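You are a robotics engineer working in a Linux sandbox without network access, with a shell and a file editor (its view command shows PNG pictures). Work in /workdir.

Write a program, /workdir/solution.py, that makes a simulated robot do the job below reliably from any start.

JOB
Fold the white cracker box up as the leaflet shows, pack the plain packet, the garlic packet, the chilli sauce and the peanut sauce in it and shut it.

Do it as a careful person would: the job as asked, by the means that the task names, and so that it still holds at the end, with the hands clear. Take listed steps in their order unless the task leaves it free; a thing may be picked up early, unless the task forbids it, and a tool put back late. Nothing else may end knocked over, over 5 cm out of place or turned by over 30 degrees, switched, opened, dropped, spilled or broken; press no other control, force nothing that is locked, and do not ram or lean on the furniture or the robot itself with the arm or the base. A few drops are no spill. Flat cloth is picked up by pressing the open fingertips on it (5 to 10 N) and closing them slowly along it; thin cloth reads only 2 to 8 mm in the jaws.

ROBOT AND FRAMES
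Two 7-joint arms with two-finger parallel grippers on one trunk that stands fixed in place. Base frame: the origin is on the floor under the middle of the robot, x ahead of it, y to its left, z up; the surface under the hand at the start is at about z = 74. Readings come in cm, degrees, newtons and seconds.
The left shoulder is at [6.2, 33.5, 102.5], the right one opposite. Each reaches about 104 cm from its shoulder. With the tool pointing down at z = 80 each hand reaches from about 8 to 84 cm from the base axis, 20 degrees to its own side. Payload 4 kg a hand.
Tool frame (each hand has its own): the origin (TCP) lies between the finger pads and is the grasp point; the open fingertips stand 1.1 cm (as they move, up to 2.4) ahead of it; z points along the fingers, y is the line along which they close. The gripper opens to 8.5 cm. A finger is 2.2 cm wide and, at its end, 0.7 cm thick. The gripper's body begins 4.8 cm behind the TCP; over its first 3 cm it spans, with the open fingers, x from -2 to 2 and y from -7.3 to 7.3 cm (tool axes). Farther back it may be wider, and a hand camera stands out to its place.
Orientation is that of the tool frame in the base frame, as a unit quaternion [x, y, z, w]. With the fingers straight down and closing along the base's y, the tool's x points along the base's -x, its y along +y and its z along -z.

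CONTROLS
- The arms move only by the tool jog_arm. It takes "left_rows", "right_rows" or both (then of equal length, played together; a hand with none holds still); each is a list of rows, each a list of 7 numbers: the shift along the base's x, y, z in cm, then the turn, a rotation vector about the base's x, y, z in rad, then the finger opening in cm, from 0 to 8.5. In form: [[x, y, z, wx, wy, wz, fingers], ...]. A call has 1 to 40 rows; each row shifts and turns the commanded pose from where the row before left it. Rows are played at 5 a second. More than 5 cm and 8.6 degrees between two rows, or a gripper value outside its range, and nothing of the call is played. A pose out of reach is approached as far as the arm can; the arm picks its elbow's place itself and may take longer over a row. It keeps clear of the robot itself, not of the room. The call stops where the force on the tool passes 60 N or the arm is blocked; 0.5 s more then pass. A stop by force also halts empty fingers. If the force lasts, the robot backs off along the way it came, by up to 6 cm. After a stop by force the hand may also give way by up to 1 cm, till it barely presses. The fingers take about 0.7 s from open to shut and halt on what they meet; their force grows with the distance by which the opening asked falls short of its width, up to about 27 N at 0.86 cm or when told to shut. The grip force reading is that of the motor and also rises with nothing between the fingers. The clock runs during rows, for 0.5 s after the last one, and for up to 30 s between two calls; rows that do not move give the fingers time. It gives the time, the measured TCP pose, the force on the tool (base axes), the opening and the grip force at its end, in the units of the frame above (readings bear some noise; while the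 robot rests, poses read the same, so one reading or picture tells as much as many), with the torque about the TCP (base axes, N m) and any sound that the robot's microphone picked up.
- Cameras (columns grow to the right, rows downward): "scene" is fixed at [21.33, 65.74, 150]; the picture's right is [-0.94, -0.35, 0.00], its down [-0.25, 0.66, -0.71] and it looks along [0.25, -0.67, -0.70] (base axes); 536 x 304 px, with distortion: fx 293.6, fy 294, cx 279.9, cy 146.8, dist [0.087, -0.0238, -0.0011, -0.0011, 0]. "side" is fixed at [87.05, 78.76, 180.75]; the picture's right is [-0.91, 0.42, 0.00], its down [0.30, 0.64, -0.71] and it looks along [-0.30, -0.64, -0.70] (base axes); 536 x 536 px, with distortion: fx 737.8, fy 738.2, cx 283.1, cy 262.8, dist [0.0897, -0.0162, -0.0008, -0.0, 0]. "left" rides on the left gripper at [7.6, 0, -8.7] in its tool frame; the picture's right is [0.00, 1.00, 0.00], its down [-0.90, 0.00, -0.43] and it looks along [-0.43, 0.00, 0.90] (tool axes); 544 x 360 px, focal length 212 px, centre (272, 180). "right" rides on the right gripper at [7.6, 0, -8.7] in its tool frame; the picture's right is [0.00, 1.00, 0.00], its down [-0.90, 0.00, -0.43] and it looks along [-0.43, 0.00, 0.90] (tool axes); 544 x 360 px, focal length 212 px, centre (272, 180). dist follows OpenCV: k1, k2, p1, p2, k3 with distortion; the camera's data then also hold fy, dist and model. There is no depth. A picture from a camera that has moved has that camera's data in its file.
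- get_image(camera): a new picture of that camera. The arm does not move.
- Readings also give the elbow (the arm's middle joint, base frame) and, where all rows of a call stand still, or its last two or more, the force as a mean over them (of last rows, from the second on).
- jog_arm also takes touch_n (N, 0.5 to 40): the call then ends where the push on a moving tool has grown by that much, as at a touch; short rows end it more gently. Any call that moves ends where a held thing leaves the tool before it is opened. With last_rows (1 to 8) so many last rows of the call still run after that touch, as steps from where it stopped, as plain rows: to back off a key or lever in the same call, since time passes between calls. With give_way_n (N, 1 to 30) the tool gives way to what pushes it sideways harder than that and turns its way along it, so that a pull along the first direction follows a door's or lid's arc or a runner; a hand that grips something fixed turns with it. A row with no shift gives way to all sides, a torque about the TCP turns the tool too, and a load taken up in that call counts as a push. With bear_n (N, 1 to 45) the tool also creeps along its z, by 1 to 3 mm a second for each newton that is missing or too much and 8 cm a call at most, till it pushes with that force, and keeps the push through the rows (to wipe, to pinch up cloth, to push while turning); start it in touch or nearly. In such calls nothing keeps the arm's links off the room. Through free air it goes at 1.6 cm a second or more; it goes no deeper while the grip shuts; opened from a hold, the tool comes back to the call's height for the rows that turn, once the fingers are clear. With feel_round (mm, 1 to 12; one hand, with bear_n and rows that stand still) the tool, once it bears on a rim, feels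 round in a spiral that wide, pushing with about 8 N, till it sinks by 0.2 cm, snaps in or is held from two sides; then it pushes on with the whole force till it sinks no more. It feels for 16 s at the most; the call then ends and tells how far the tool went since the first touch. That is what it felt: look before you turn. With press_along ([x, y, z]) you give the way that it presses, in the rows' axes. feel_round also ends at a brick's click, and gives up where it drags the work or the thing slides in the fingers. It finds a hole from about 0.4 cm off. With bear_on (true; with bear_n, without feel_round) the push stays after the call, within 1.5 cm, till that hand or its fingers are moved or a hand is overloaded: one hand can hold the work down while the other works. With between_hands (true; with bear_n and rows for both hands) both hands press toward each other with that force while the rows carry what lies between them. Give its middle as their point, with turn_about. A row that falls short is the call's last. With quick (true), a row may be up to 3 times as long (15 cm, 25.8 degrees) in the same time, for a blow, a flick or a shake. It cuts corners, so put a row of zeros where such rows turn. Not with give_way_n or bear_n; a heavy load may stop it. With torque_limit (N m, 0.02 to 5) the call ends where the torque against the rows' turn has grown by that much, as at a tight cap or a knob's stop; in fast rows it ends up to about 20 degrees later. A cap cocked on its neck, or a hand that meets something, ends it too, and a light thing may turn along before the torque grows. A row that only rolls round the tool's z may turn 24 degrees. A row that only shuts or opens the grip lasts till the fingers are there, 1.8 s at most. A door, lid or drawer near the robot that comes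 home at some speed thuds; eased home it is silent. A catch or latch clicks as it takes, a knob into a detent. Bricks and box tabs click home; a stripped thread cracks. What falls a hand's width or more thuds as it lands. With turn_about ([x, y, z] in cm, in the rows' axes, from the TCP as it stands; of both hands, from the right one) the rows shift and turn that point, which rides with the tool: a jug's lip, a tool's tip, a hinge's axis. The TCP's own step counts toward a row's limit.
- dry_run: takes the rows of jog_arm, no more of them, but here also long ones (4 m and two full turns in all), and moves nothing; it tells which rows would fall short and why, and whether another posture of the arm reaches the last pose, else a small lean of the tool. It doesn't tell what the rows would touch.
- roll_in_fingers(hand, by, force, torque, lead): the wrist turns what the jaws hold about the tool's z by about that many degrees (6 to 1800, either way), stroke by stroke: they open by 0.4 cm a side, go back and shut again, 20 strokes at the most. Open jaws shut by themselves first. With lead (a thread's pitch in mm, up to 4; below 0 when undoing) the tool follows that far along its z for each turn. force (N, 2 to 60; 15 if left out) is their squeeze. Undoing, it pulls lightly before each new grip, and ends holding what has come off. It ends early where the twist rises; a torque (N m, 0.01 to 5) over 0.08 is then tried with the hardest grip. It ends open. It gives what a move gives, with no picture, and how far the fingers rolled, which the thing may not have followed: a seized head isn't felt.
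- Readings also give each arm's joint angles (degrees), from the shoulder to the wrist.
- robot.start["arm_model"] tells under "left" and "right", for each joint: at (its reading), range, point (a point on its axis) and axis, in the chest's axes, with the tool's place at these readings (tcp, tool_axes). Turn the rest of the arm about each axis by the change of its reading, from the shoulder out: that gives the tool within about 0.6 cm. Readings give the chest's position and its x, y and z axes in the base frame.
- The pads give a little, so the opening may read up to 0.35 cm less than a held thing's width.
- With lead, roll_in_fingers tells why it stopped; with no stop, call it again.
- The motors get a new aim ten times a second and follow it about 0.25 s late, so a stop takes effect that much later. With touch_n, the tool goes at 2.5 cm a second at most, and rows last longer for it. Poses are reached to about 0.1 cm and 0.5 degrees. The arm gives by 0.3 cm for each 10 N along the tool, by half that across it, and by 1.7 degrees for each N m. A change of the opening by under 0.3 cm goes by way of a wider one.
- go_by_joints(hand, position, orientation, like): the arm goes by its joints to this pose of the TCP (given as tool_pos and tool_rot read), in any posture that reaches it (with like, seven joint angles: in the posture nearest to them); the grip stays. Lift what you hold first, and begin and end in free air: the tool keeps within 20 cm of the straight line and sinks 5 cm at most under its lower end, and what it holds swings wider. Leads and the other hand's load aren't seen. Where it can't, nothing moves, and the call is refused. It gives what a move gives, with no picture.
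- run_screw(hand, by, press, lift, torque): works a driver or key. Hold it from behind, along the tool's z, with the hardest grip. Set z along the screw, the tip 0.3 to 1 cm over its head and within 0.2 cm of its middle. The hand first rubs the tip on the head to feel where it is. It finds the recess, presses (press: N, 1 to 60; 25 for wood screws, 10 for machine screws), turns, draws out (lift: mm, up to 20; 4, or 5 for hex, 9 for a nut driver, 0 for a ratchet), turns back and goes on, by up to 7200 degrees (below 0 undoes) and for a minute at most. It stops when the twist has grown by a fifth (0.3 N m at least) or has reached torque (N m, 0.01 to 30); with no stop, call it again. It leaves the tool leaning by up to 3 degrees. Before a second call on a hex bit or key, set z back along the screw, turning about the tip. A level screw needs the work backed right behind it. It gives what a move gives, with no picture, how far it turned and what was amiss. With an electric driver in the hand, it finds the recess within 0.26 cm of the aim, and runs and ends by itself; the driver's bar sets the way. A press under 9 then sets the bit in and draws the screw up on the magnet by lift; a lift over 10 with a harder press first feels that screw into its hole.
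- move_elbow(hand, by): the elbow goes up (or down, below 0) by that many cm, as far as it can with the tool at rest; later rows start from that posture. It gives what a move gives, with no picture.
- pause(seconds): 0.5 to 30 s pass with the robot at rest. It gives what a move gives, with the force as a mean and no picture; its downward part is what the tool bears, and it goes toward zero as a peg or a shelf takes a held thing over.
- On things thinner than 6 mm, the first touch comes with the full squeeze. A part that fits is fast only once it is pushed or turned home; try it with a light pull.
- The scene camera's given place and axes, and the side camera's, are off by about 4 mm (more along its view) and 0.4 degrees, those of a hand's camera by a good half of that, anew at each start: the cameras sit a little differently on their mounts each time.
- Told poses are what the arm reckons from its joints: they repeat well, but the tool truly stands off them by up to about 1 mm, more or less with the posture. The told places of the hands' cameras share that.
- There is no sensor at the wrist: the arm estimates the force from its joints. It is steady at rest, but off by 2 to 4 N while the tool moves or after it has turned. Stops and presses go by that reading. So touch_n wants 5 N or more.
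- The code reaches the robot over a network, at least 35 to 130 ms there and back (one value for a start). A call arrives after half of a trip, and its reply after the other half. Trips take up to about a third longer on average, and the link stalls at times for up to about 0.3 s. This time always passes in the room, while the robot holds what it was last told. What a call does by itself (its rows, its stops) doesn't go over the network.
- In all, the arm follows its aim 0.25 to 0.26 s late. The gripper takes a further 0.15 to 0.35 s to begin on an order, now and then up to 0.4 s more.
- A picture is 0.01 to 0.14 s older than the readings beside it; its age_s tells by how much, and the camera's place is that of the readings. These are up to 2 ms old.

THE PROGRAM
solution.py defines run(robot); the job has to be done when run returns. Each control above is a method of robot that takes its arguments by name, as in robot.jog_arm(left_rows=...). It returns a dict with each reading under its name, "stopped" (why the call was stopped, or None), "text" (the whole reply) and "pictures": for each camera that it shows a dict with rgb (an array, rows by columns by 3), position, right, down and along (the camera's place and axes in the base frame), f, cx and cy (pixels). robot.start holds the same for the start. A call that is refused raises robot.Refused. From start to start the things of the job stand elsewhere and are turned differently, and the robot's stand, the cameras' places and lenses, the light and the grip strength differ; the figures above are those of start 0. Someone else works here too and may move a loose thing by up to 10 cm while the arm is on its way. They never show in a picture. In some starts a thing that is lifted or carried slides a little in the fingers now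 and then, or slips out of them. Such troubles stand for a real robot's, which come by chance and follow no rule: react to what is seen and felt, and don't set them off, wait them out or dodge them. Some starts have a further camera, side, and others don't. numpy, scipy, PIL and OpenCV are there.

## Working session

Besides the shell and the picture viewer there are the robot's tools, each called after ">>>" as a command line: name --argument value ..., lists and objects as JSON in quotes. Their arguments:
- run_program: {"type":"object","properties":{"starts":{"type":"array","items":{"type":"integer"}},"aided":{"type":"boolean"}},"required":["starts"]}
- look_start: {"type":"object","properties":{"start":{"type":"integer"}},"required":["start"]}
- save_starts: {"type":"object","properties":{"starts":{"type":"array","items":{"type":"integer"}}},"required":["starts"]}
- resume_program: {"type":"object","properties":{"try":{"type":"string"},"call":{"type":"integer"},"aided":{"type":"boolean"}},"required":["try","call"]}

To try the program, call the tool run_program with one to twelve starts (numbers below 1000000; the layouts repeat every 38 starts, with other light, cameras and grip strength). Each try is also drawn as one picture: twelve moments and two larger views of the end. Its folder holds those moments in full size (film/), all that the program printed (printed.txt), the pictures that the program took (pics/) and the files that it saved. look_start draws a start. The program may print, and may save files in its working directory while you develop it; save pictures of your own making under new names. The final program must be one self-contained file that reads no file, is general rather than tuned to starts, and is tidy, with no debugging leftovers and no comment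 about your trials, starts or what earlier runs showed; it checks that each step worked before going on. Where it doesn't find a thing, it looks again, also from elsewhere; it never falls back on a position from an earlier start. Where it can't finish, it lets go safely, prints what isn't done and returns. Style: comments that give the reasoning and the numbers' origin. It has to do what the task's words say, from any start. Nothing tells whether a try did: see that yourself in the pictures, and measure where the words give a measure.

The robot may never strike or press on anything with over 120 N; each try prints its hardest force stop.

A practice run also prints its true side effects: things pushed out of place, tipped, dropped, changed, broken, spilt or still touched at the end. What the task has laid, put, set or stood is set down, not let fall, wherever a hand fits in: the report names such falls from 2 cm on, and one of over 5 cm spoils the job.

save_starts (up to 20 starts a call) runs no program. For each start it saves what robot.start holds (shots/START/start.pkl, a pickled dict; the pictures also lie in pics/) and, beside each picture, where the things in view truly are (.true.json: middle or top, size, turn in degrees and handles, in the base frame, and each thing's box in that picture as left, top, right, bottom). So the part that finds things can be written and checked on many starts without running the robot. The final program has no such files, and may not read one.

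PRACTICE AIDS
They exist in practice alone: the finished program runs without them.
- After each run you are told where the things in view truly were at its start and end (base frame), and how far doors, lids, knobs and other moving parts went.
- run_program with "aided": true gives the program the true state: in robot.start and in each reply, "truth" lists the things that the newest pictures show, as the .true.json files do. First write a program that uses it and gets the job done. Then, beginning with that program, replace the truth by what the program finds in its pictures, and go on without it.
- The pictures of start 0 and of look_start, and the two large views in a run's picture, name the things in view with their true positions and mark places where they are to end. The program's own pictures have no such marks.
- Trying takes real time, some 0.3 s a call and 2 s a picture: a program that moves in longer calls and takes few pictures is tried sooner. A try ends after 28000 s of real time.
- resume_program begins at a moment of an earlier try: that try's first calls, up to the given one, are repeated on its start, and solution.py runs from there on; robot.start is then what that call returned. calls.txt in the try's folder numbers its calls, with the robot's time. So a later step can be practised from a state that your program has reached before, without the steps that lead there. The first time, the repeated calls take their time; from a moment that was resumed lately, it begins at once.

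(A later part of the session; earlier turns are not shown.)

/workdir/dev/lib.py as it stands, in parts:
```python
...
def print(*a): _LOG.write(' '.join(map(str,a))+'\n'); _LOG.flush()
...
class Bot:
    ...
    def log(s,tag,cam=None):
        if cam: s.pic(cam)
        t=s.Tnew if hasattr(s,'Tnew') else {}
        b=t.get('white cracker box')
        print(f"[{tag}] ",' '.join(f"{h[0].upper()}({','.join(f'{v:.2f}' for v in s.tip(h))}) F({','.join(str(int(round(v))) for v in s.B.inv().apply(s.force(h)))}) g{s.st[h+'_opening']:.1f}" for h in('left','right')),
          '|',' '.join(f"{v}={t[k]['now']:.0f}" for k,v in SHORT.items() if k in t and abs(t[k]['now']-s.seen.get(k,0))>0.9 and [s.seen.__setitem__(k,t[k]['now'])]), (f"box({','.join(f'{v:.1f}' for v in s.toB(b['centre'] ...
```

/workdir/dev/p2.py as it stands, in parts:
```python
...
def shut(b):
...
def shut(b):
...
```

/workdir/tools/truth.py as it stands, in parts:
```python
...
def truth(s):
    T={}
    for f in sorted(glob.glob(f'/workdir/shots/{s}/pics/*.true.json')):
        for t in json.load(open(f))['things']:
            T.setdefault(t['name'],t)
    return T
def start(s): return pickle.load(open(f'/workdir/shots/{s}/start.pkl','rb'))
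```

```bash
cd /workdir && ./lg
```

```text
runs/039_start0
03:42:59
[start]  L(-9.14,15.10,17.99) F(-2,2,-3) g2.5 R(3.01,-6.93,5.69) F(-1,-2,28) | LS=90 RS=90 LBE=89 RBE=87 FW=90 WT=91 IW=88 LW=90 FL=84 box(0.0,0.0,0.1) y7 t0
  !short right 1.7 1.0 
[hold]  L(-9.04,15.17,17.96) F(-2,1,-3) g2.5 R(-0.06,-8.17,5.01) F(-5,-1,25) | FW=89 box(0.1,-0.0,0.1) y7 t0
[behind]  L(0.04,33.13,6.03) F(-1,2,-2) R(-0.00,-8.14,5.00) F(-6,-1,25) | RW=101 box(0.1,-0.0,0.1) y7 t0
[mid]  L(0.05,16.38,15.50) F(-1,2,-2) R(0.02,-8.20,5.03) F(-4,-1,24) | BW=62 LID=5 box(0.1,-0.0,0.3) y7 t1
[up]  L(0.06,9.37,16.93) F(-1,2,-3) R(0.02,-8.18,5.03) F(-3,-1,23) | BW=84 LID=8 box(0.1,-0.0,0.2) y7 t0
[over 32]  L(0.14,3.96,13.11) F(-1,3,-2) R(0.04,-8.19,5.03) F(-4,-2,25) | BW=90 LID=31 box(0.1,0.1,0.2) y7 t0
[over 56]  L(0.06,1.01,10.20) F(-2,3,-2) R(0.05,-8.16,5.03) F(-5,-1,24) | RBE=90 LID=55 box(0.1,0.1,0.2) y7 t0
[over 64]  L(0.08,-0.45,9.44) F(-1,3,-2) R(0.05,-8.19,5.03) F(-4,0,23) | LID=63 FL=88 box(0.1,0.1,0.2) y7 t0
[over 68]  L(0.08,-1.61,9.15) F(-1,4,0) R(0.06,-8.15,5.03) F(-4,0,26) | LID=67 FL=94 box(0.1,0.1,0.2) y7 t0
[over 72]  L(0.09,-2.15,8.71) F(0,3,0) R(0.07,-8.17,5.03) F(-5,0,26) | LID=71 FL=98 box(0.2,0.1,0.2) y7 t0
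[over 76]  L(0.12,-2.41,8.04) F(-1,3,-1) R(0.07,-8.15,5.03) F(-4,1,25) | LID=75 FL=100 box(0.2,0.1,0.2) y7 t0
[over 80]  L(0.10,-2.62,7.33) F(-1,3,-1) R(0.08,-8.15,5.03) F(-4,-1,25) | LID=79 FL=98 box(0.2,0.1,0.1) y7 t0
  !short right 1.3 0.7 
[hold off]  L(0.15,-2.62,7.28) F(-1,2,-1) R(-0.07,-14.68,8.74) F(2,2,0) | FL=96 box(0.2,0.1,0.1) y7 t0
[over 86]  L(0.05,-2.74,6.25) F(0,2,-2) R(-0.06,-14.70,8.71) F(1,1,0) | LID=86 FL=93 box(0.2,-0.0,0.1) y7 t0
[over 90]  L(0.01,-2.83,5.61) F(-1,1,-1) R(-0.06,-14.70,8.72) F(1,1,0) | LID=89 FL=91 box(0.2,-0.0,0.1) y7 t0
[over 92]  L(0.00,-2.82,5.22) F(-2,1,-2) R(-0.06,-14.70,8.72) F(1,1,0) | LID=92 FL=89 box(0.2,-0.0,0.1) y7 t0
[press]  L(0.04,-2.85,5.08) F(-6,8,20) R(-0.09,-14.69,8.75) F(2,1,1) |  box(0.2,-0.0,0.1) y7 t0
[held]  L(0.07,-2.87,5.08) F(-6,8,20) R(-0.09,-14.69,8.75) F(2,2,0) |  box(0.2,-0.0,0.1) y7 t0
  !short left 1.5 0.5 
[free]  L(0.03,-2.84,6.59) F(-1,2,-3) R(-0.06,-14.70,8.72) F(2,1,0) | BW=87 LID=93 FL=87 box(0.2,-0.0,0.1) y7 t0
[away]  L(0.01,-2.82,18.66) F(-1,1,-4) R(-0.06,-14.70,8.71) F(3,1,0) |  box(0.2,-0.0,0.1) y7 t0
```

View /workdir/runs/039_start0/film.png

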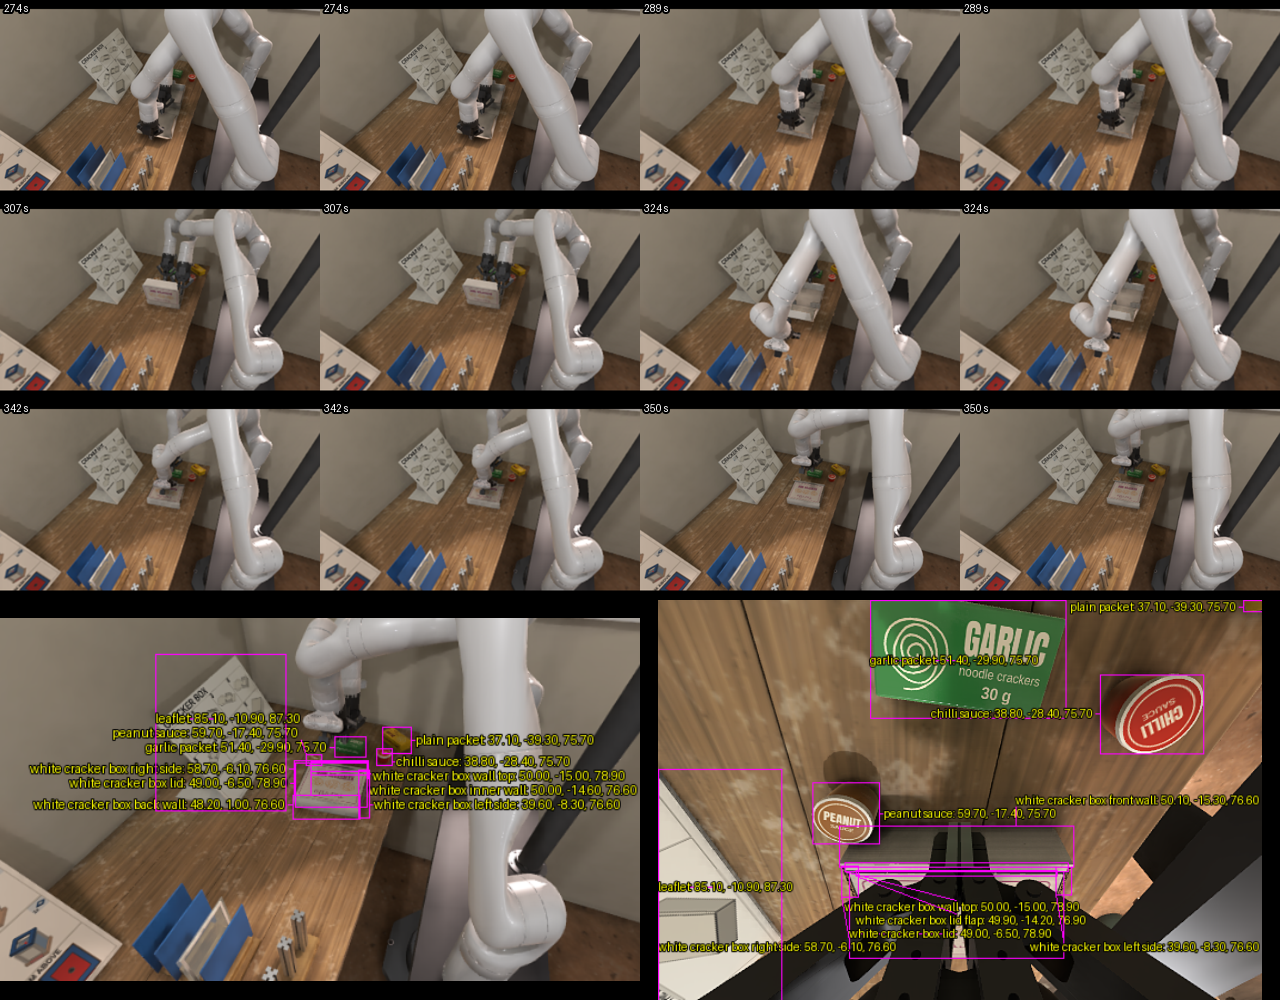

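```bash
cd /workdir
cat runs/039_start0/printed.txt | head; ls runs/039_start0 runs/039_start0/pics | head -40; cat shots/0/pics/000_side.true.json | head -c 1500
```

```text
runs/039_start0:
calls.txt
film
film.png
jog.txt
log.txt
pics
printed.txt
solution.py

runs/039_start0/pics:
178_side.json
178_side.png
193_side.json
193_side.png
202_side.json
202_side.png
205_side.json
205_side.png
{"time_s": 0.0, "things": [{"name": "white cracker box", "centre": [42.6, 1.0, 74.1], "size": [19.3, 16.3, 0.3], "yaw": 7.0, "tilt": 0, "foot_top_z": [74.0, 74.3], "box": [261, 284, 396, 385]}, {"name": "plain packet", "centre": [37.1, -39.3, 75.7], "size": [10.0, 5.0, 3.4], "yaw": -35.0, "tilt": 0, "foot_top_z": [74.0, 77.4], "box": [242, 178, 291, 208]}, {"name": "white cracker box inside", "top": [42.6, 1.2, 74.3], "size": [16.6, 12.6], "yaw": 7.0}, {"name": "garlic packet", "centre": [51.4, -29.9, 75.7], "size": [10.0, 5.0, 3.4], "yaw": 180.0, "tilt": 0, "foot_top_z": [74.0, 77.4], "box": [196, 218, 250, 257]}, {"name": "chilli sauce", "centre": [38.8, -28.4, 75.7], "size": [4.8, 4.8, 3.4], "yaw": 44.0, "tilt": 0, "foot_top_z": [74.0, 77.4], "box": [269, 211, 291, 237]}, {"name": "peanut sauce", "centre": [59.7, -17.4, 75.7], "size": [4.8, 4.8, 3.4], "yaw": 169.0, "tilt": 0, "foot_top_z": [74.0, 77.4], "box": [193, 274, 218, 302]}, {"name": "white cracker box left side", "centre": [30.6, -0.6, 74.1], "moves": "turns", "axis": [-0.13, 0.99, 0.0], "pivot": [33.0, -0.3, 74.1], "now": -0.0, "shut_open": [90.0, 0.0], "box": [345, 276, 415, 338]}, {"name": "white cracker box back wall", "centre": [41.2, 11.5, 74.1], "moves": "turns", "axis": [0.99, 0.13, 0.0], "pivot": [41.5, 9.1, 74.1], "now": -0.0, "shut_open": [90.0, 0.0], "box": [309, 339, 413, 405]}, {"name": "white cracker box left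 back ear", "centre": [29.3, 9.9, 74.1], "handles": [[30.0, 12.0, 74.1]], "moves": "turns", 
```

```bash
cd /workdir && cat tools/truth.py tools/top.py; python3 - <<'E'
import sys; sys.path.insert(0,'tools')
from truth import *
import numpy as np
for s in range(38):
    T=truth(s); st=start(s)
    b=T['white cracker box']; c=np.array(b['centre'][:2]); y=np.radians(b['yaw']); R=np.array([[np.cos(y),np.sin(y)],[-np.sin(y),np.cos(y)]])
    f=lambda n: ('(%3.0f,%3.0f)'%tuple(R@(np.array(T[n]['centre'][:2])-c)) if n in T else '    -    ')
    print('%2d box %5.1f %5.1f %4.0f'%(s,*c,b['yaw']),'z%.1f'%b['centre'][2],*[f(n) for n in('plain packet','garlic packet','chilli sauce','peanut sauce','leaflet')], '%4.0f'%(T['leaflet']['yaw']-b['yaw']) if 'leaflet' in T else '', 'side' if 'side' in st['pictures'] else '', [k for k in T if 'cracker' not in k and k not in('plain packet','garlic packet','chilli sauce','peanut sauce','leaflet')])
print(T['leaflet'])
E
```

```text
import json,glob,pickle
def truth(s):
    T={}
    for f in sorted(glob.glob(f'/workdir/shots/{s}/pics/*.true.json')):
        for t in json.load(open(f))['things']:
            T.setdefault(t['name'],t)
    return T
def start(s): return pickle.load(open(f'/workdir/shots/{s}/start.pkl','rb'))
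import numpy as np, cv2
def project(c,P):
    d=P-np.asarray(c['position']); z=d@np.asarray(c['along']); zz=np.where(z>0.5,z,np.nan)
    x=d@np.asarray(c['right'])/zz; y=d@np.asarray(c['down'])/zz
    if c.get('dist') is not None:
        k1,k2,p1,p2,k3=c['dist']; r=x*x+y*y; r=np.where(r<2.2,r,np.nan); f=1+k1*r+k2*r*r+k3*r**3
        x,y=x*f+2*p1*x*y+p2*(r+2*x*x),y*f+p1*(r+2*y*y)+2*p2*x*y
    return np.stack([c['f']*x+c['cx'],c.get('fy',c['f'])*y+c['cy']],-1)
def top(c,x0,x1,y0,y1,s,z=74.0):
    X,Y=np.meshgrid(np.arange(x1,x0,-1/s),np.arange(y1,y0,-1/s),indexing='ij')
    uv=np.nan_to_num(project(c,np.stack([X,Y,X*0+z],-1)),nan=-9).astype(np.float32)
    return cv2.remap(c['rgb'],uv[...,0]-0.5,uv[...,1]-0.5,cv2.INTER_LINEAR)
import json
def load(f):
    c=json.load(open(f[:-4]+'.json')); c['rgb']=cv2.imread(f)[:,:,::-1].copy(); return c
def boxview(c,cen,yaw,s=30,z=74.3,xr=(-16,16),yr=(-20,34)):
    X,Y=np.meshgrid(np.arange(xr[1],xr[0],-1/s),np.arange(yr[1],yr[0],-1/s),indexing='ij')
    a=np.radians(yaw); P=np.stack([cen[0]+X*np.cos(a)-Y*np.sin(a),cen[1]+X*np.sin(a)+Y*np.cos(a),X*0+z],-1)
    uv=np.nan_to_num(project(c,P),nan=-9).astype(np.float32)
    return cv2.remap(c['rgb'],uv[...,0]-0.5,uv[...,1]-0.5,cv2.INTER_CUBIC)
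 0 box  42.6   1.0    7 z74.1 (-10,-39) (  5,-32) ( -7,-29) ( 15,-20)     -      side []
 1 box  53.1  47.2   47 z74.1 (-19,-27) ( -8,-26) (  2,-28) (  7,-40)     -      side []
 2 box  60.0   6.4   -5 z74.1 ( -8,-47) (  1,-45) ( 23,-40) (  1,-27)     -      side ['slotted post']
 3 box  60.6   1.9   -4 z74.1 ( -9,-25) (  3,-45) ( 11,-36) ( -8,-41)     -      side ['slotted post']
 4 box  49.1  -3.8   10 z74.1 (-19,-40) (-14,-28) ( -8,-39) (  7,-43)     -      side []
 5 box  48.6  -0.3   -6 z74.1 (-10,-34) ( 16,-22) ( 12,-36) (  1,-38)     -      side []
 6 box  47.1  -2.7   21 z74.1 (  6,-32) ( -8,-28) ( -0,-38) (-18,-36)     -      side []
 7 box  45.6  -4.6    0 z74.1 (-10,-26) ( 22,-33) (  2,-25) (  6,-33)     -      side []
 8 box  48.7   4.9   19 z74.1 (-19,-25) (-11,-36) (  6,-49) ( -0,-39)     -      side []
 9 box  47.7  -4.5   -5 z74.1 ( -1,-30) ( 16,-39) ( 11,-28) ( 23,-16)     -      side []
10 box  53.8 -13.9  -11 z74.1 ( -4,-30) ( 10,-25) ( 26,-13) ( 21,-27)     -      side ['slotted post']
11 box  50.3  -0.6  -14 z74.1 ( -5,-28) (  4,-42) ( 25,-11) ( 14,-29)     -      side []
12 box  58.5 -13.2  -28 z74.1 ( 24,-11) ( 24,-25) ( 12,-28) (  1,-30)     -      side ['slotted post']
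13 box  52.7  -6.6   -8 z74.1 (  4,-37) (  5,-23) ( 18,-36) ( -9,-23)     -      side []
14 box  60.2  -4.0    3 z74.1 (-15,-33) ( -6,-30) (  6,-36) ( 15,-23)     -      side []
15 box  54.2 -13.2   24 z74.1 (-20,-13) (-12,-27) (  7,-32) ( -1,-27)     -      side ['slotted post']
16 box  60.7  -2.5    8 z74.1 (-12,-37) (  1,-40) ( -3,-26) ( 14,-28)     -      side []
17 box  62.5  -0.4    7 z74.1 (-19,-33) ( -8,-41) ( -4,-31) (  7,-27)     -      side ['slotted post']
18 box  42.9  -4.2  -10 z74.1 (  4,-35) (  2,-26) ( 15,-37) ( 24,-18)     -      side []
19 box  53.1  -5.3  -15 z74.1 (  3,-28) ( 32,-19) ( 16,-31) ( 27, -8)     -      side []
20 box  45.9  -4.9   -5 z74.1 ( 14,-29) ( -0,-38) ( 23,-42) (  1,-25)     -      side []
21 box  45.3   3.3   27 z74.1 (-17,-19) ( -5,-28) ( -9,-40) (-26,-35)     -      side []
22 box  58.4   6.7   -9 z74.1 ( -2,-27) ( 13,-24) ( 12,-41) (  0,-41)     -      side ['slotted post']
23 box  43.7   5.4   -5 z74.1 (-13,-26) (  1,-36) (  9,-25) ( 17,-37)     -      side []
24 box  53.2   3.0    5 z74.1 (-17,-26) ( -3,-43) (  7,-31) ( -5,-28)     -      side []
25 box  53.5  -5.5  -17 z74.1 (  2,-33) ( 12,-33) ( 21,-21) ( 35,-14)     -      side []
26 box  50.4  -8.0  -10 z74.1 ( -3,-36) (  7,-29) ( -3,-26) ( 24,-33)     -      side []
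27 box  50.1  -0.7    7 z74.1 (-10,-36) (  3,-32) ( -8,-27) ( 13,-35)     -      side []
28 box  47.3  -9.0  -25 z74.1 (  6,-32) ( 33,-15) ( 16,-24) ( 29,-25) ( 25, 30)  -63 side []
29 box  58.9  -0.3    6 z74.1 ( -9,-29) (-22,-33) (  1,-29) (  4,-42)     -      side []
30 box  45.7  -0.4    3 z74.1 (-14,-26) (  5,-41) ( 15,-31) ( -1,-30)     -      side []
31 box  44.4  -3.7    8 z74.1 ( -8,-36) ( -5,-24) (  4,-34) ( 16,-25)     -      side []
32 box  52.8  -9.6  -17 z74.1 ( -6,-30) (  6,-29) ( 21,-18) ( 17,-29)     -      side []
33 box  63.6  -1.2   -4 z74.1 ( -3,-30) ( 10,-41) ( 12,-30) ( 14,-21)     -      side ['slotted post']
34 box  63.6   3.9   -4 z74.1 ( -7,-31) (-10,-49) ( 14,-48) (  4,-45)     -      side []
35 box  53.0 -10.1   20 z74.1 (-18,-16) ( -5,-34) (  3,-26) ( 11,-32)     -      side []
36 box  57.2  -1.6  -16 z74.1 (  9,-45) (  5,-31) ( -5,-26) ( 13,-27)     -      side []
37 box  49.8  -3.7    8 z74.1 (-16,-28) (  0,-31) ( 10,-25) ( 10,-34)     -      side []Traceback (most recent call last):
  File "<stdin>", line 9, in <module>
KeyError: 'leaflet'
```

```bash
cd /workdir && cat > tools/mosaic.py <<'E'
import sys; sys.path.insert(0,'/workdir/tools')
from truth import *; from top import *
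cam=sys.argv[1]; ids=list(map(int,sys.argv[2:])); ims=[]
for s in ids:
    c=start(s)['pictures'][cam]; im=top(c,20,110,-60,75,3.2)[:,:,::-1].copy()
    for x in range(20,111,10): cv2.line(im,(0,int((110-x)*3.2)),(6,int((110-x)*3.2)),(0,255,255),1)
    for y in range(-60,76,20): cv2.putText(im,str(y),(int((75-y)*3.2)-8,im.shape[0]-3),0,0.35,(0,255,255))
    cv2.putText(im,str(s),(10,20),0,0.7,(0,0,255),2); ims.append(im)
while len(ims)%4: ims.append(ims[0]*0)
cv2.imwrite('/workdir/view/a.png',np.vstack([np.hstack(ims[i:i+4]) for i in range(0,len(ims),4)]))
E
python3 tools/mosaic.py side $(seq 0 19); cp view/a.png view/b.png; python3 tools/mosaic.py side $(seq 20 39)
```

```text
(no output)
```

View /workdir/view/b.png

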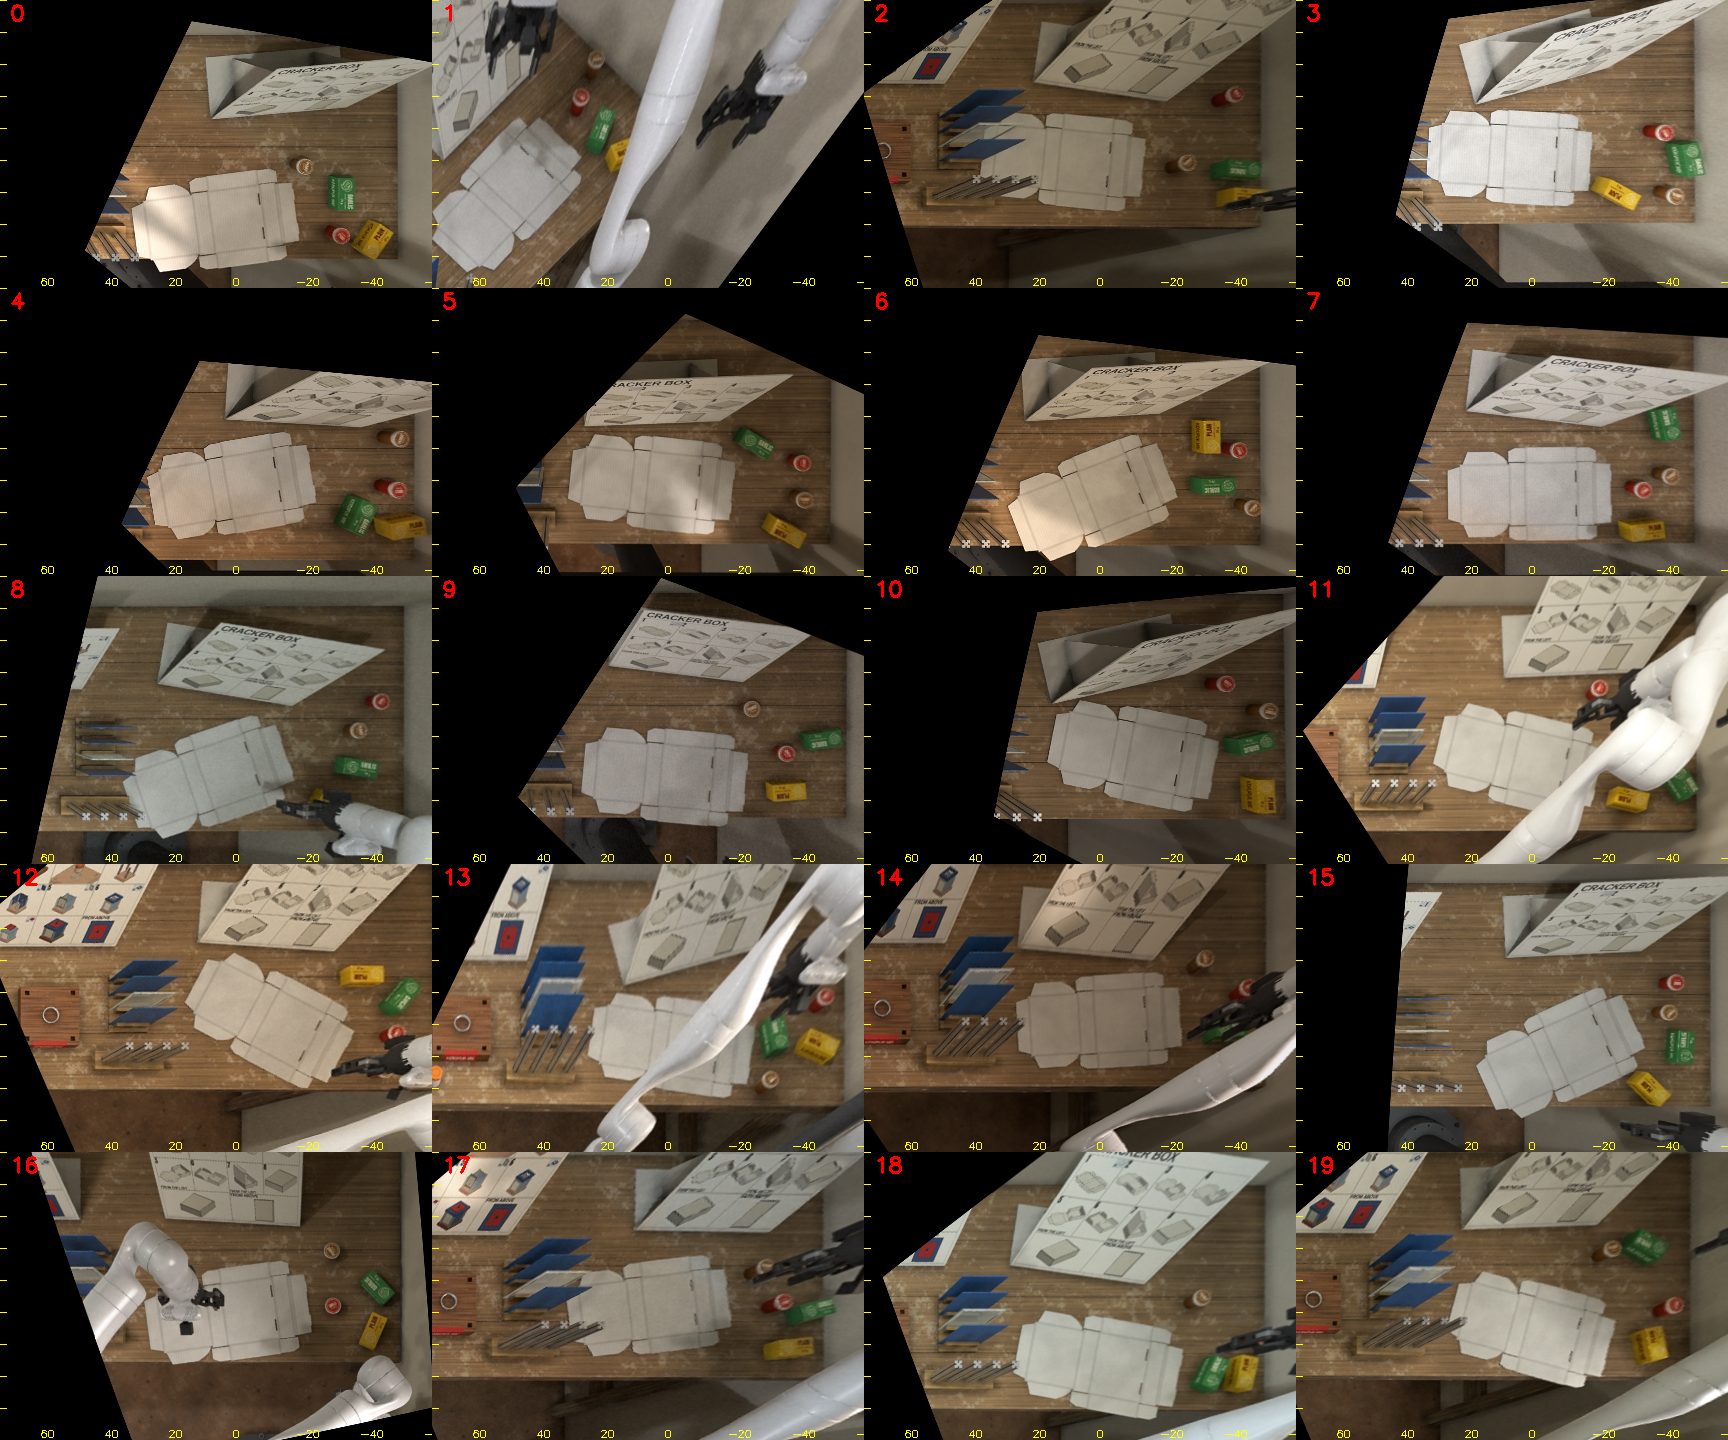

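View /workdir/view/a.png

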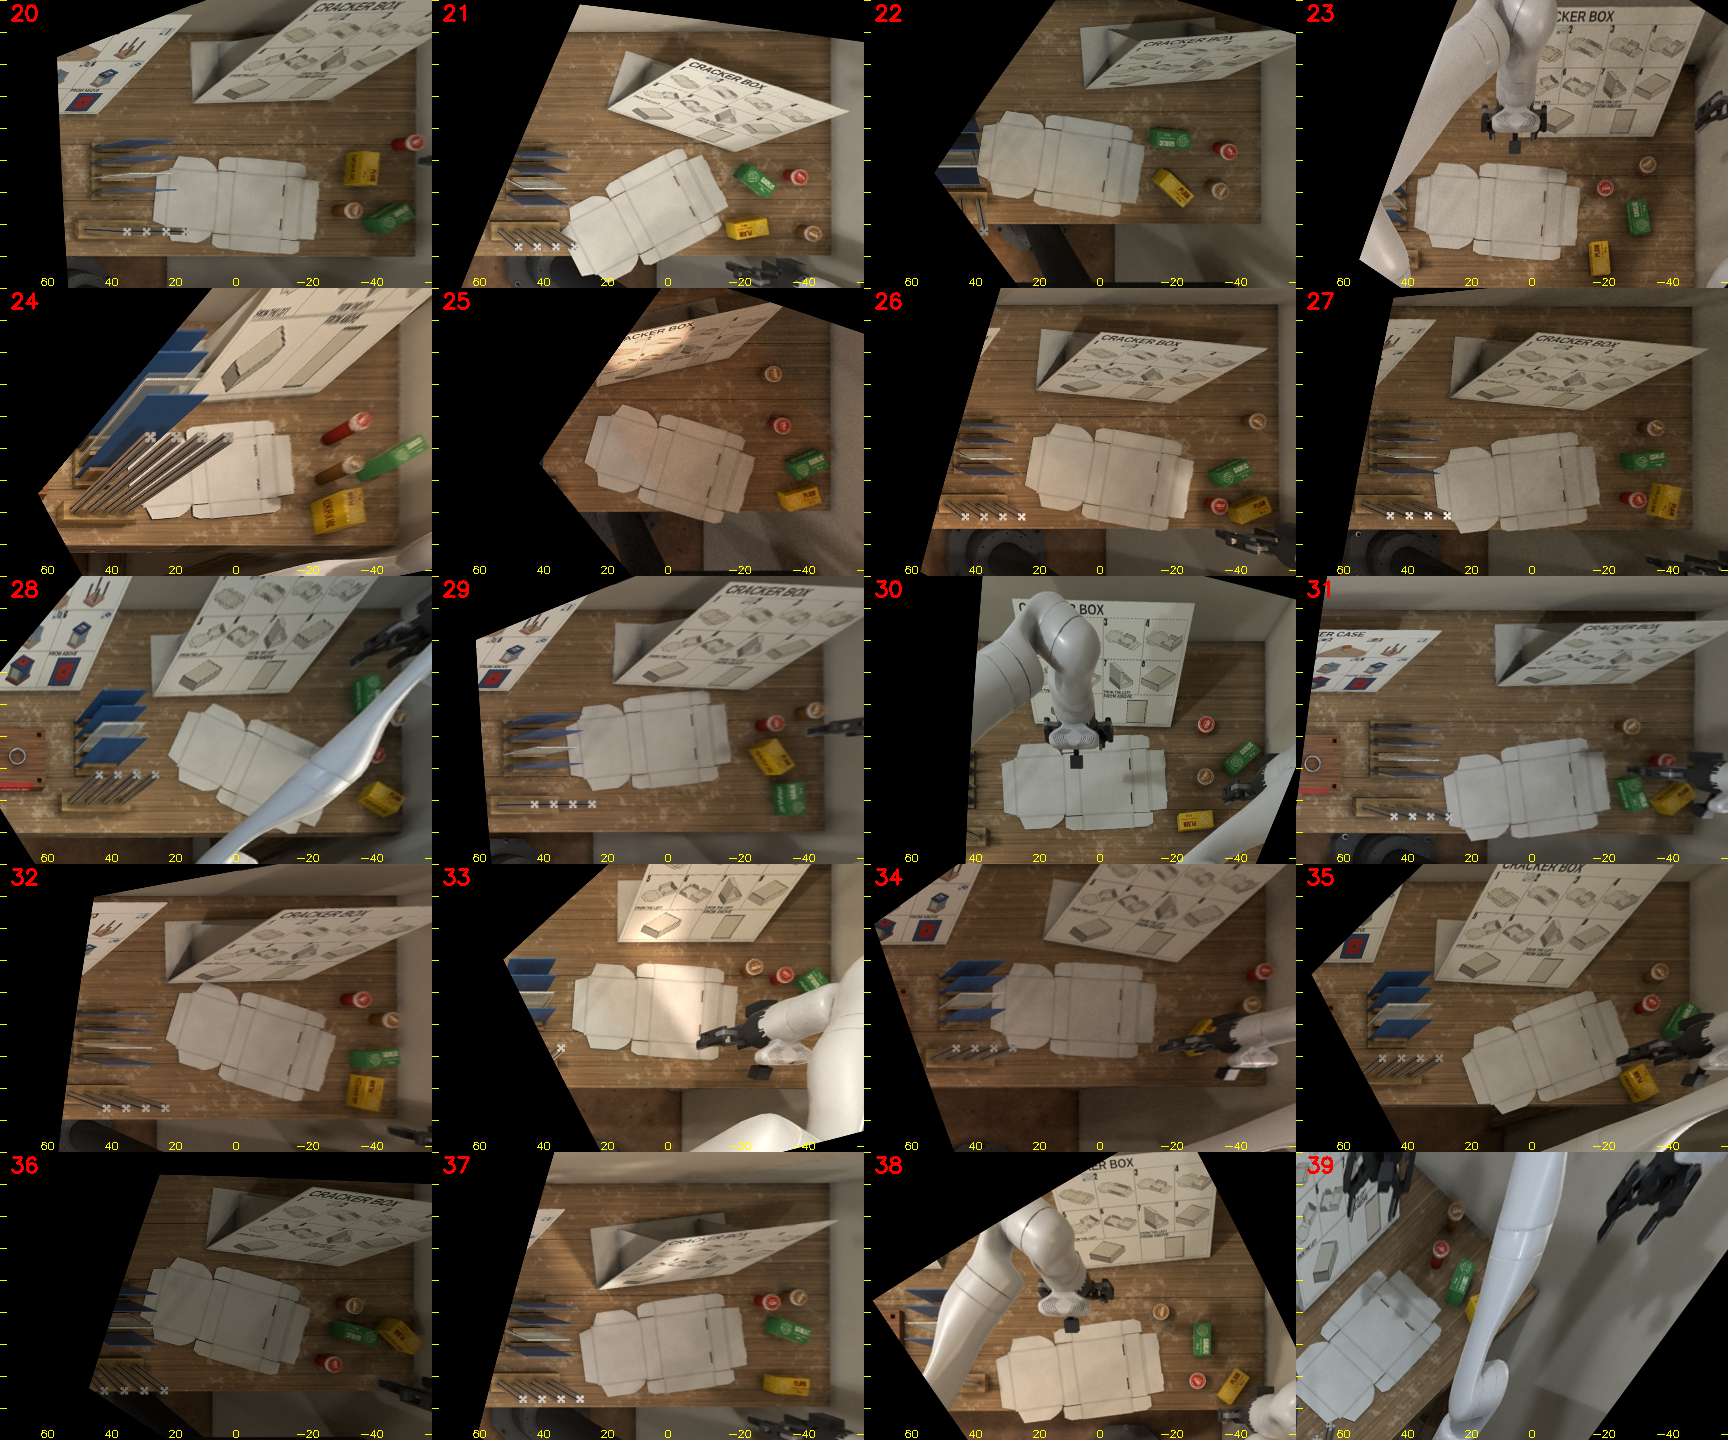

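```bash
cd /workdir && python3 - <<'E'
import sys; sys.path.insert(0,'tools')
from truth import *
import numpy as np
from scipy.spatial.transform import Rotation as Rot
np.set_printoptions(precision=0,suppress=True,linewidth=200)
for s in range(38):
    st=start(s)
    f=lambda v:' '.join('%4.0f'%x for x in v)
    print('%2d'%s,'L',f(st['left_tool_pos']),'|',f(st['left_joint angles']),' R',f(st['right_tool_pos']),'|',f(st['right_joint angles']),'e%.0f'%st['right_elbow'][1],' cam',f(st['pictures']['scene']['position']))
m=st['arm_model']
for h in m:
    print(h)
    for k,v in m[h].items(): print(' ',k,np.round(v,2).tolist())
E
python3 tools/mosaic.py scene $(seq 0 11)
```

```text
 0 L   37    3  103 |   25   20  -26   88    9   74  128  R   30  -35  107 |  -97  -28  -54  109  -22   88 -133 e-13  cam   21   66  150
 1 L   47   59  103 |   -7   28   40   78  -18   80 -133  R   37    5   97 |   51   28    0   82   -0   69  130 e-18  cam  -18   63  145
 2 L   38    3  101 |   38   19   -7   90    2   72  135  R   43  -42  100 |   41   29   81  103  -29   75 -133 e-20  cam   31   75  138
 3 L   37    3  105 |   40   18   -5   85    2   77  135  R   52  -41   98 |   23   30   52   88  -24   73 -147 e-25  cam   20   63  141
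 4 L   37   -3  100 |   44   26   -7   82    3   73  128  R   27  -37   99 |  -93  -22  -57  124  -19   69 -135 e-17  cam    6   92  154
 5 L   37   -3  105 |   34   26  -24   74   10   82  123  R   30  -35   98 | -106  -31  -67  123  -30   73 -128 e-11  cam   20   54  156
 6 L   38   -0  103 |   31   23  -23   82    9   77  126  R   45  -42   98 |   37   31   77  102  -32   73 -132 e-20  cam    5   83  170
 7 L   38   -1  102 |   43   23   -7   82    3   75  130  R   29  -35   98 | -107  -32  -63  123  -30   75 -124 e-11  cam   16   61  143
 8 L   45    8  104 |   19   24  -22   79    9   78  140  R   49  -36  107 |   37   24   61   84  -21   84 -156 e-23  cam   38   61  161
 9 L   37    3  102 |   25   20  -26   88    9   74  128  R   51  -44  105 |   22   29   61   80  -26   86 -142 e-26  cam   36   50  154
10 L   38   -1  103 |   42   23   -7   82    3   76  131  R   27  -37  108 |  -83  -22  -44  111  -16   86 -138 e-17  cam   16   46  136
11 L   46    7  106 |   23   24  -17   75    7   82  141  R   51  -37   97 |   30   29   53   93  -24   70 -151 e-24  cam   86   45  159
12 L   37   -5  102 |   53   26    5   77   -2   77  132  R   28  -36  103 |  -95  -26  -55  118  -21   78 -133 e-14  cam   31   46  151
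13 L   38   -2  100 |   44   25   -7   84    3   71  129  R   49  -45  108 |   24   26   64   79  -23   89 -142 e-26  cam   72   49  153
14 L   38   -1   99 |   52   24    8   88   -4   69  137  R   48  -40  100 |   27   24   53   94  -20   72 -150 e-26  cam   42   63  139
15 L   38    0  105 |   44   21   -3   80    1   80  133  R   30  -35  106 |  -96  -27  -56  110  -23   86 -135 e-13  cam   34   52  148
16 L   54    8  103 |   14   36  -29   63   16   85  141  R   32  -33   98 | -108  -35  -68  120  -33   76 -127 e-9  cam   90   41  160
17 L   53   10  101 |    9   34  -31   70   17   80  142  R   32  -33  103 | -101  -30  -65  113  -27   81 -136 e-12  cam   21   95  152
18 L   37   -4  103 |   52   25    4   78   -2   77  132  R   27  -37  104 |  -84  -21  -49  117  -16   78 -140 e-17  cam   21   59  147
19 L   54   -0  107 |   32   41   -8   42    5   97  143  R   31  -34  107 | -100  -30  -56  108  -25   89 -133 e-12  cam   14   92  154
20 L   54    0  108 |   32   40   -5   42    3   98  145  R   27  -37  104 |  -84  -21  -48  116  -16   79 -140 e-18  cam   15   60  139
21 L   38    1  100 |   42   21   -4   88    2   70  134  R   32  -33  100 | -105  -32  -68  116  -30   79 -133 e-10  cam   41   62  158
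22 L   45   10  105 |   16   22  -22   79    8   80  142  R   50  -34  107 |   41   26   67   83  -24   87 -155 e-21  cam   24   63  150
23 L   54    8   98 |   13   37  -28   71   17   76  141  R   53  -37  104 |   30   29   57   81  -24   83 -153 e-23  cam   72   45  163
24 L   45    8  106 |   20   23  -20   75    8   82  141  R   47  -42  106 |   28   20   56   87  -17   81 -151 e-27  cam   86   64  190
25 L   38    0  105 |   51   20    8   81   -3   79  137  R   40  -36  100 |   59   27   92  108  -28   75 -138 e-17  cam   20   58  141
26 L   46   -6  108 |   47   36    5   50   -3   95  137  R   32  -33  102 | -107  -36  -63  114  -32   86 -128 e-8  cam   42   57  148
27 L   38   -1  105 |   44   22   -4   79    2   80  132  R   46  -42  101 |   38   31   79   96  -30   79 -134 e-20  cam   34   62  147
28 L   54    1  106 |   27   41  -18   46   11   95  140  R   31  -34  107 | -100  -30  -59  108  -25   88 -134 e-12  cam   67   58  142
29 L   54    1  106 |   26   40  -18   48   12   94  141  R   43  -41  102 |   45   28   84  101  -28   78 -135 e-19  cam   -1   90  162
30 L   46    6  100 |   20   28  -23   81   11   74  136  R   33  -32  102 | -102  -30  -68  114  -28   80 -136 e-12  cam   64   86  171
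31 L   54    4  107 |   24   37  -17   50   10   94  143  R   33  -32  107 | -102  -32  -62  105  -28   91 -136 e-11  cam   30   57  150
32 L   37   -4  102 |   53   25    6   79   -2   76  133  R   32  -33  104 | -103  -32  -62  112  -28   85 -133 e-11  cam   26   63  136
33 L   45    8  106 |   18   23  -21   77    8   81  140  R   51  -39  103 |   31   29   64   86  -26   81 -146 e-23  cam   81   49  158
34 L   46    2   99 |   35   29   -3   79    2   72  141  R   34  -31  100 | -106  -35  -70  114  -33   81 -134 e-9  cam   36   62  155
35 L   38   -1  102 |   44   23   -4   82    2   75  132  R   39  -38   99 |   58   22   90  111  -24   70 -139 e-19  cam   25   52  147
36 L   54   -2  107 |   35   43   -2   38    2   98  143  R   55  -42  102 |   25   38   68   77  -35   87 -140 e-23  cam   20   55  145
37 L   38   -0  100 |   44   23   -4   86    2   71  132  R   48  -41  104 |   32   25   65   89  -23   81 -146 e-24  cam   12   57  138
left
  at [43.59, 22.73, -3.98, 86.19, 1.64, 71.14, 132.17]
  range [[-175.0, 175.0], [-126.0, 126.0], [-175.0, 175.0], [2.0, 145.0], [-175.0, 175.0], [-117.0, 117.0], [-175.0, 175.0]]
  point [[6.0, 33.0, -12.84], [6.37, 33.39, 0.0], [12.7, 28.25, 19.4], [18.12, 22.21, 38.82], [30.9, 7.17, 32.1], [37.63, -0.27, 28.68], [37.61, -0.28, 11.93]]
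  axis [[0.0, 0.0, -1.0], [0.69, 0.72, 0.0], [0.28, -0.27, 0.92], [0.73, 0.68, -0.03], [0.64, -0.7, -0.32], [0.74, 0.67, 0.0], [0.0, 0.0, -1.0]]Traceback (most recent call last):
  File "<stdin>", line 13, in <module>
    return _wrapfunc(a, 'round', decimals=decimals, out=out)
    return _wrapit(obj, method, *args, **kwds)
    result = getattr(arr, method)(*args, **kwds)
numpy._core._exceptions._UFuncOutputCastingError: Cannot cast ufunc 'multiply' output from dtype('float64') to dtype('bool') with casting rule 'same_kind'
```

View /workdir/view/a.png

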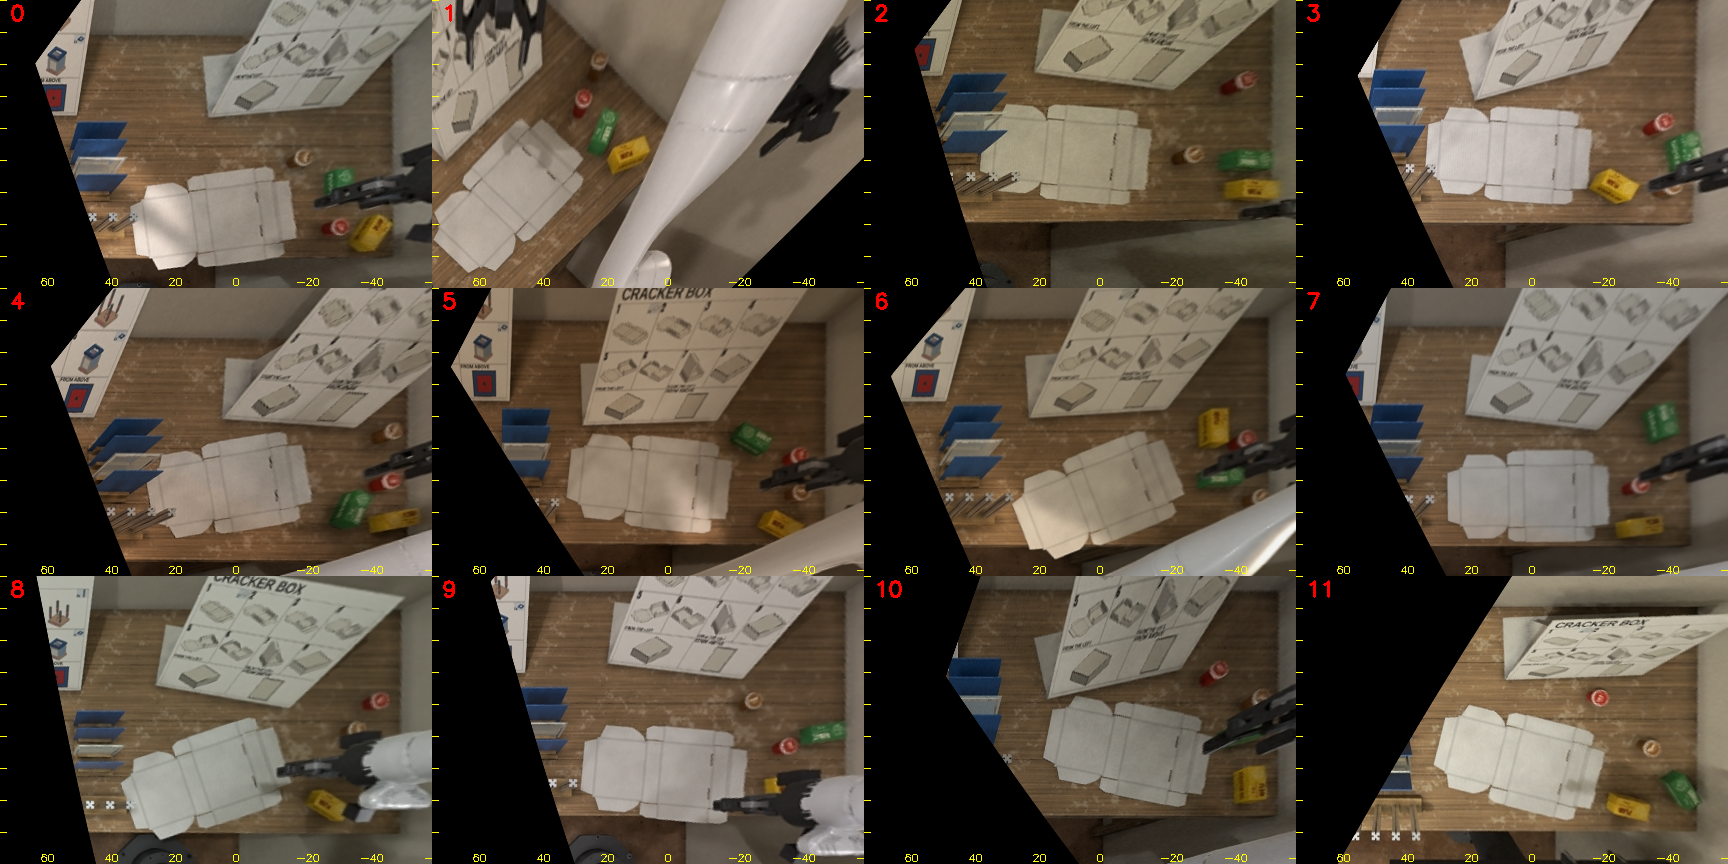

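```bash
cd /workdir
python3 - <<'E'
import sys; sys.path.insert(0,'tools')
from truth import *; from top import *
ims=[]
for s in (3,8,16,25):
    st=start(s); b=truth(s)['white cracker box']
    im=st['pictures']['left']['rgb']; ims.append(im[:,:,::-1])
f=np.vstack([np.hstack(ims[:2]),np.hstack(ims[2:])])
l=np.log(cv2.GaussianBlur(f.astype(np.float32),(0,0),1)+4); q=l[...,2]-l[...,0]
cv2.imwrite('view/a.png',np.hstack([f[::,::],cv2.cvtColor(np.clip((q+0.2)*200,0,255).astype(np.uint8),cv2.COLOR_GRAY2BGR)])[:,:,:])
print({k:v for k,v in st['pictures']['left'].items() if k!='rgb'}); print(st.keys()); print(st['arm_model']['right'])
E
```

```text
{'position': array([ 30.02,   0.47, 113.71]), 'right': array([-5.e-04,  1.e+00, -1.e-04]), 'down': array([9.033e-01, 5.000e-04, 4.290e-01]), 'along': array([ 4.290e-01,  1.000e-04, -9.033e-01]), 'f': 212.3, 'cx': 272.0, 'cy': 180.0, 'age_s': 0.043}
dict_keys(['stopped', 'text', 'time', 'left_tool_pos', 'left_tool_rot', 'left_wrist_force', 'left_torque', 'left_opening', 'left_grip_force', 'left_joint angles', 'left_elbow', 'right_tool_pos', 'right_tool_rot', 'right_wrist_force', 'right_torque', 'right_opening', 'right_grip_force', 'right_joint angles', 'right_elbow', 'chest position', 'chest axes', 'pictures', 'arm_model'])
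{'at': [58.82, 27.11, 92.21, 107.82, -28.14, 75.2, -138.52], 'range': [[-175.0, 175.0], [-126.0, 126.0], [-175.0, 175.0], [2.0, 145.0], [-175.0, 175.0], [-117.0, 117.0], [-175.0, 175.0]], 'point': [[6.0, -33.0, -12.84], [6.46, -33.28, 0.0], [11.97, -25.41, 18.73], [17.24, -16.73, 37.16], [32.67, -29.59, 31.54], [40.36, -36.36, 28.84], [40.37, -36.33, 12.09]], 'axis': [[0.0, 0.0, 1.0], [-0.8556, 0.5177, 0.0], [-0.2359, -0.3899, -0.8902], [0.4935, 0.7411, -0.4553], [-0.7248, 0.6398, 0.2557], [0.6619, 0.7496, 0.0008], [-0.0004, -0.0007, 1.0]], 'slides': [False, False, False, False, False, False, False], 'tcp': [40.38, -36.32, -2.11], 'tool_axes': [[-1.0, -0.0006, -0.0004], [-0.0006, 1.0, 0.0007], [0.0004, 0.0007, -1.0]]}
```

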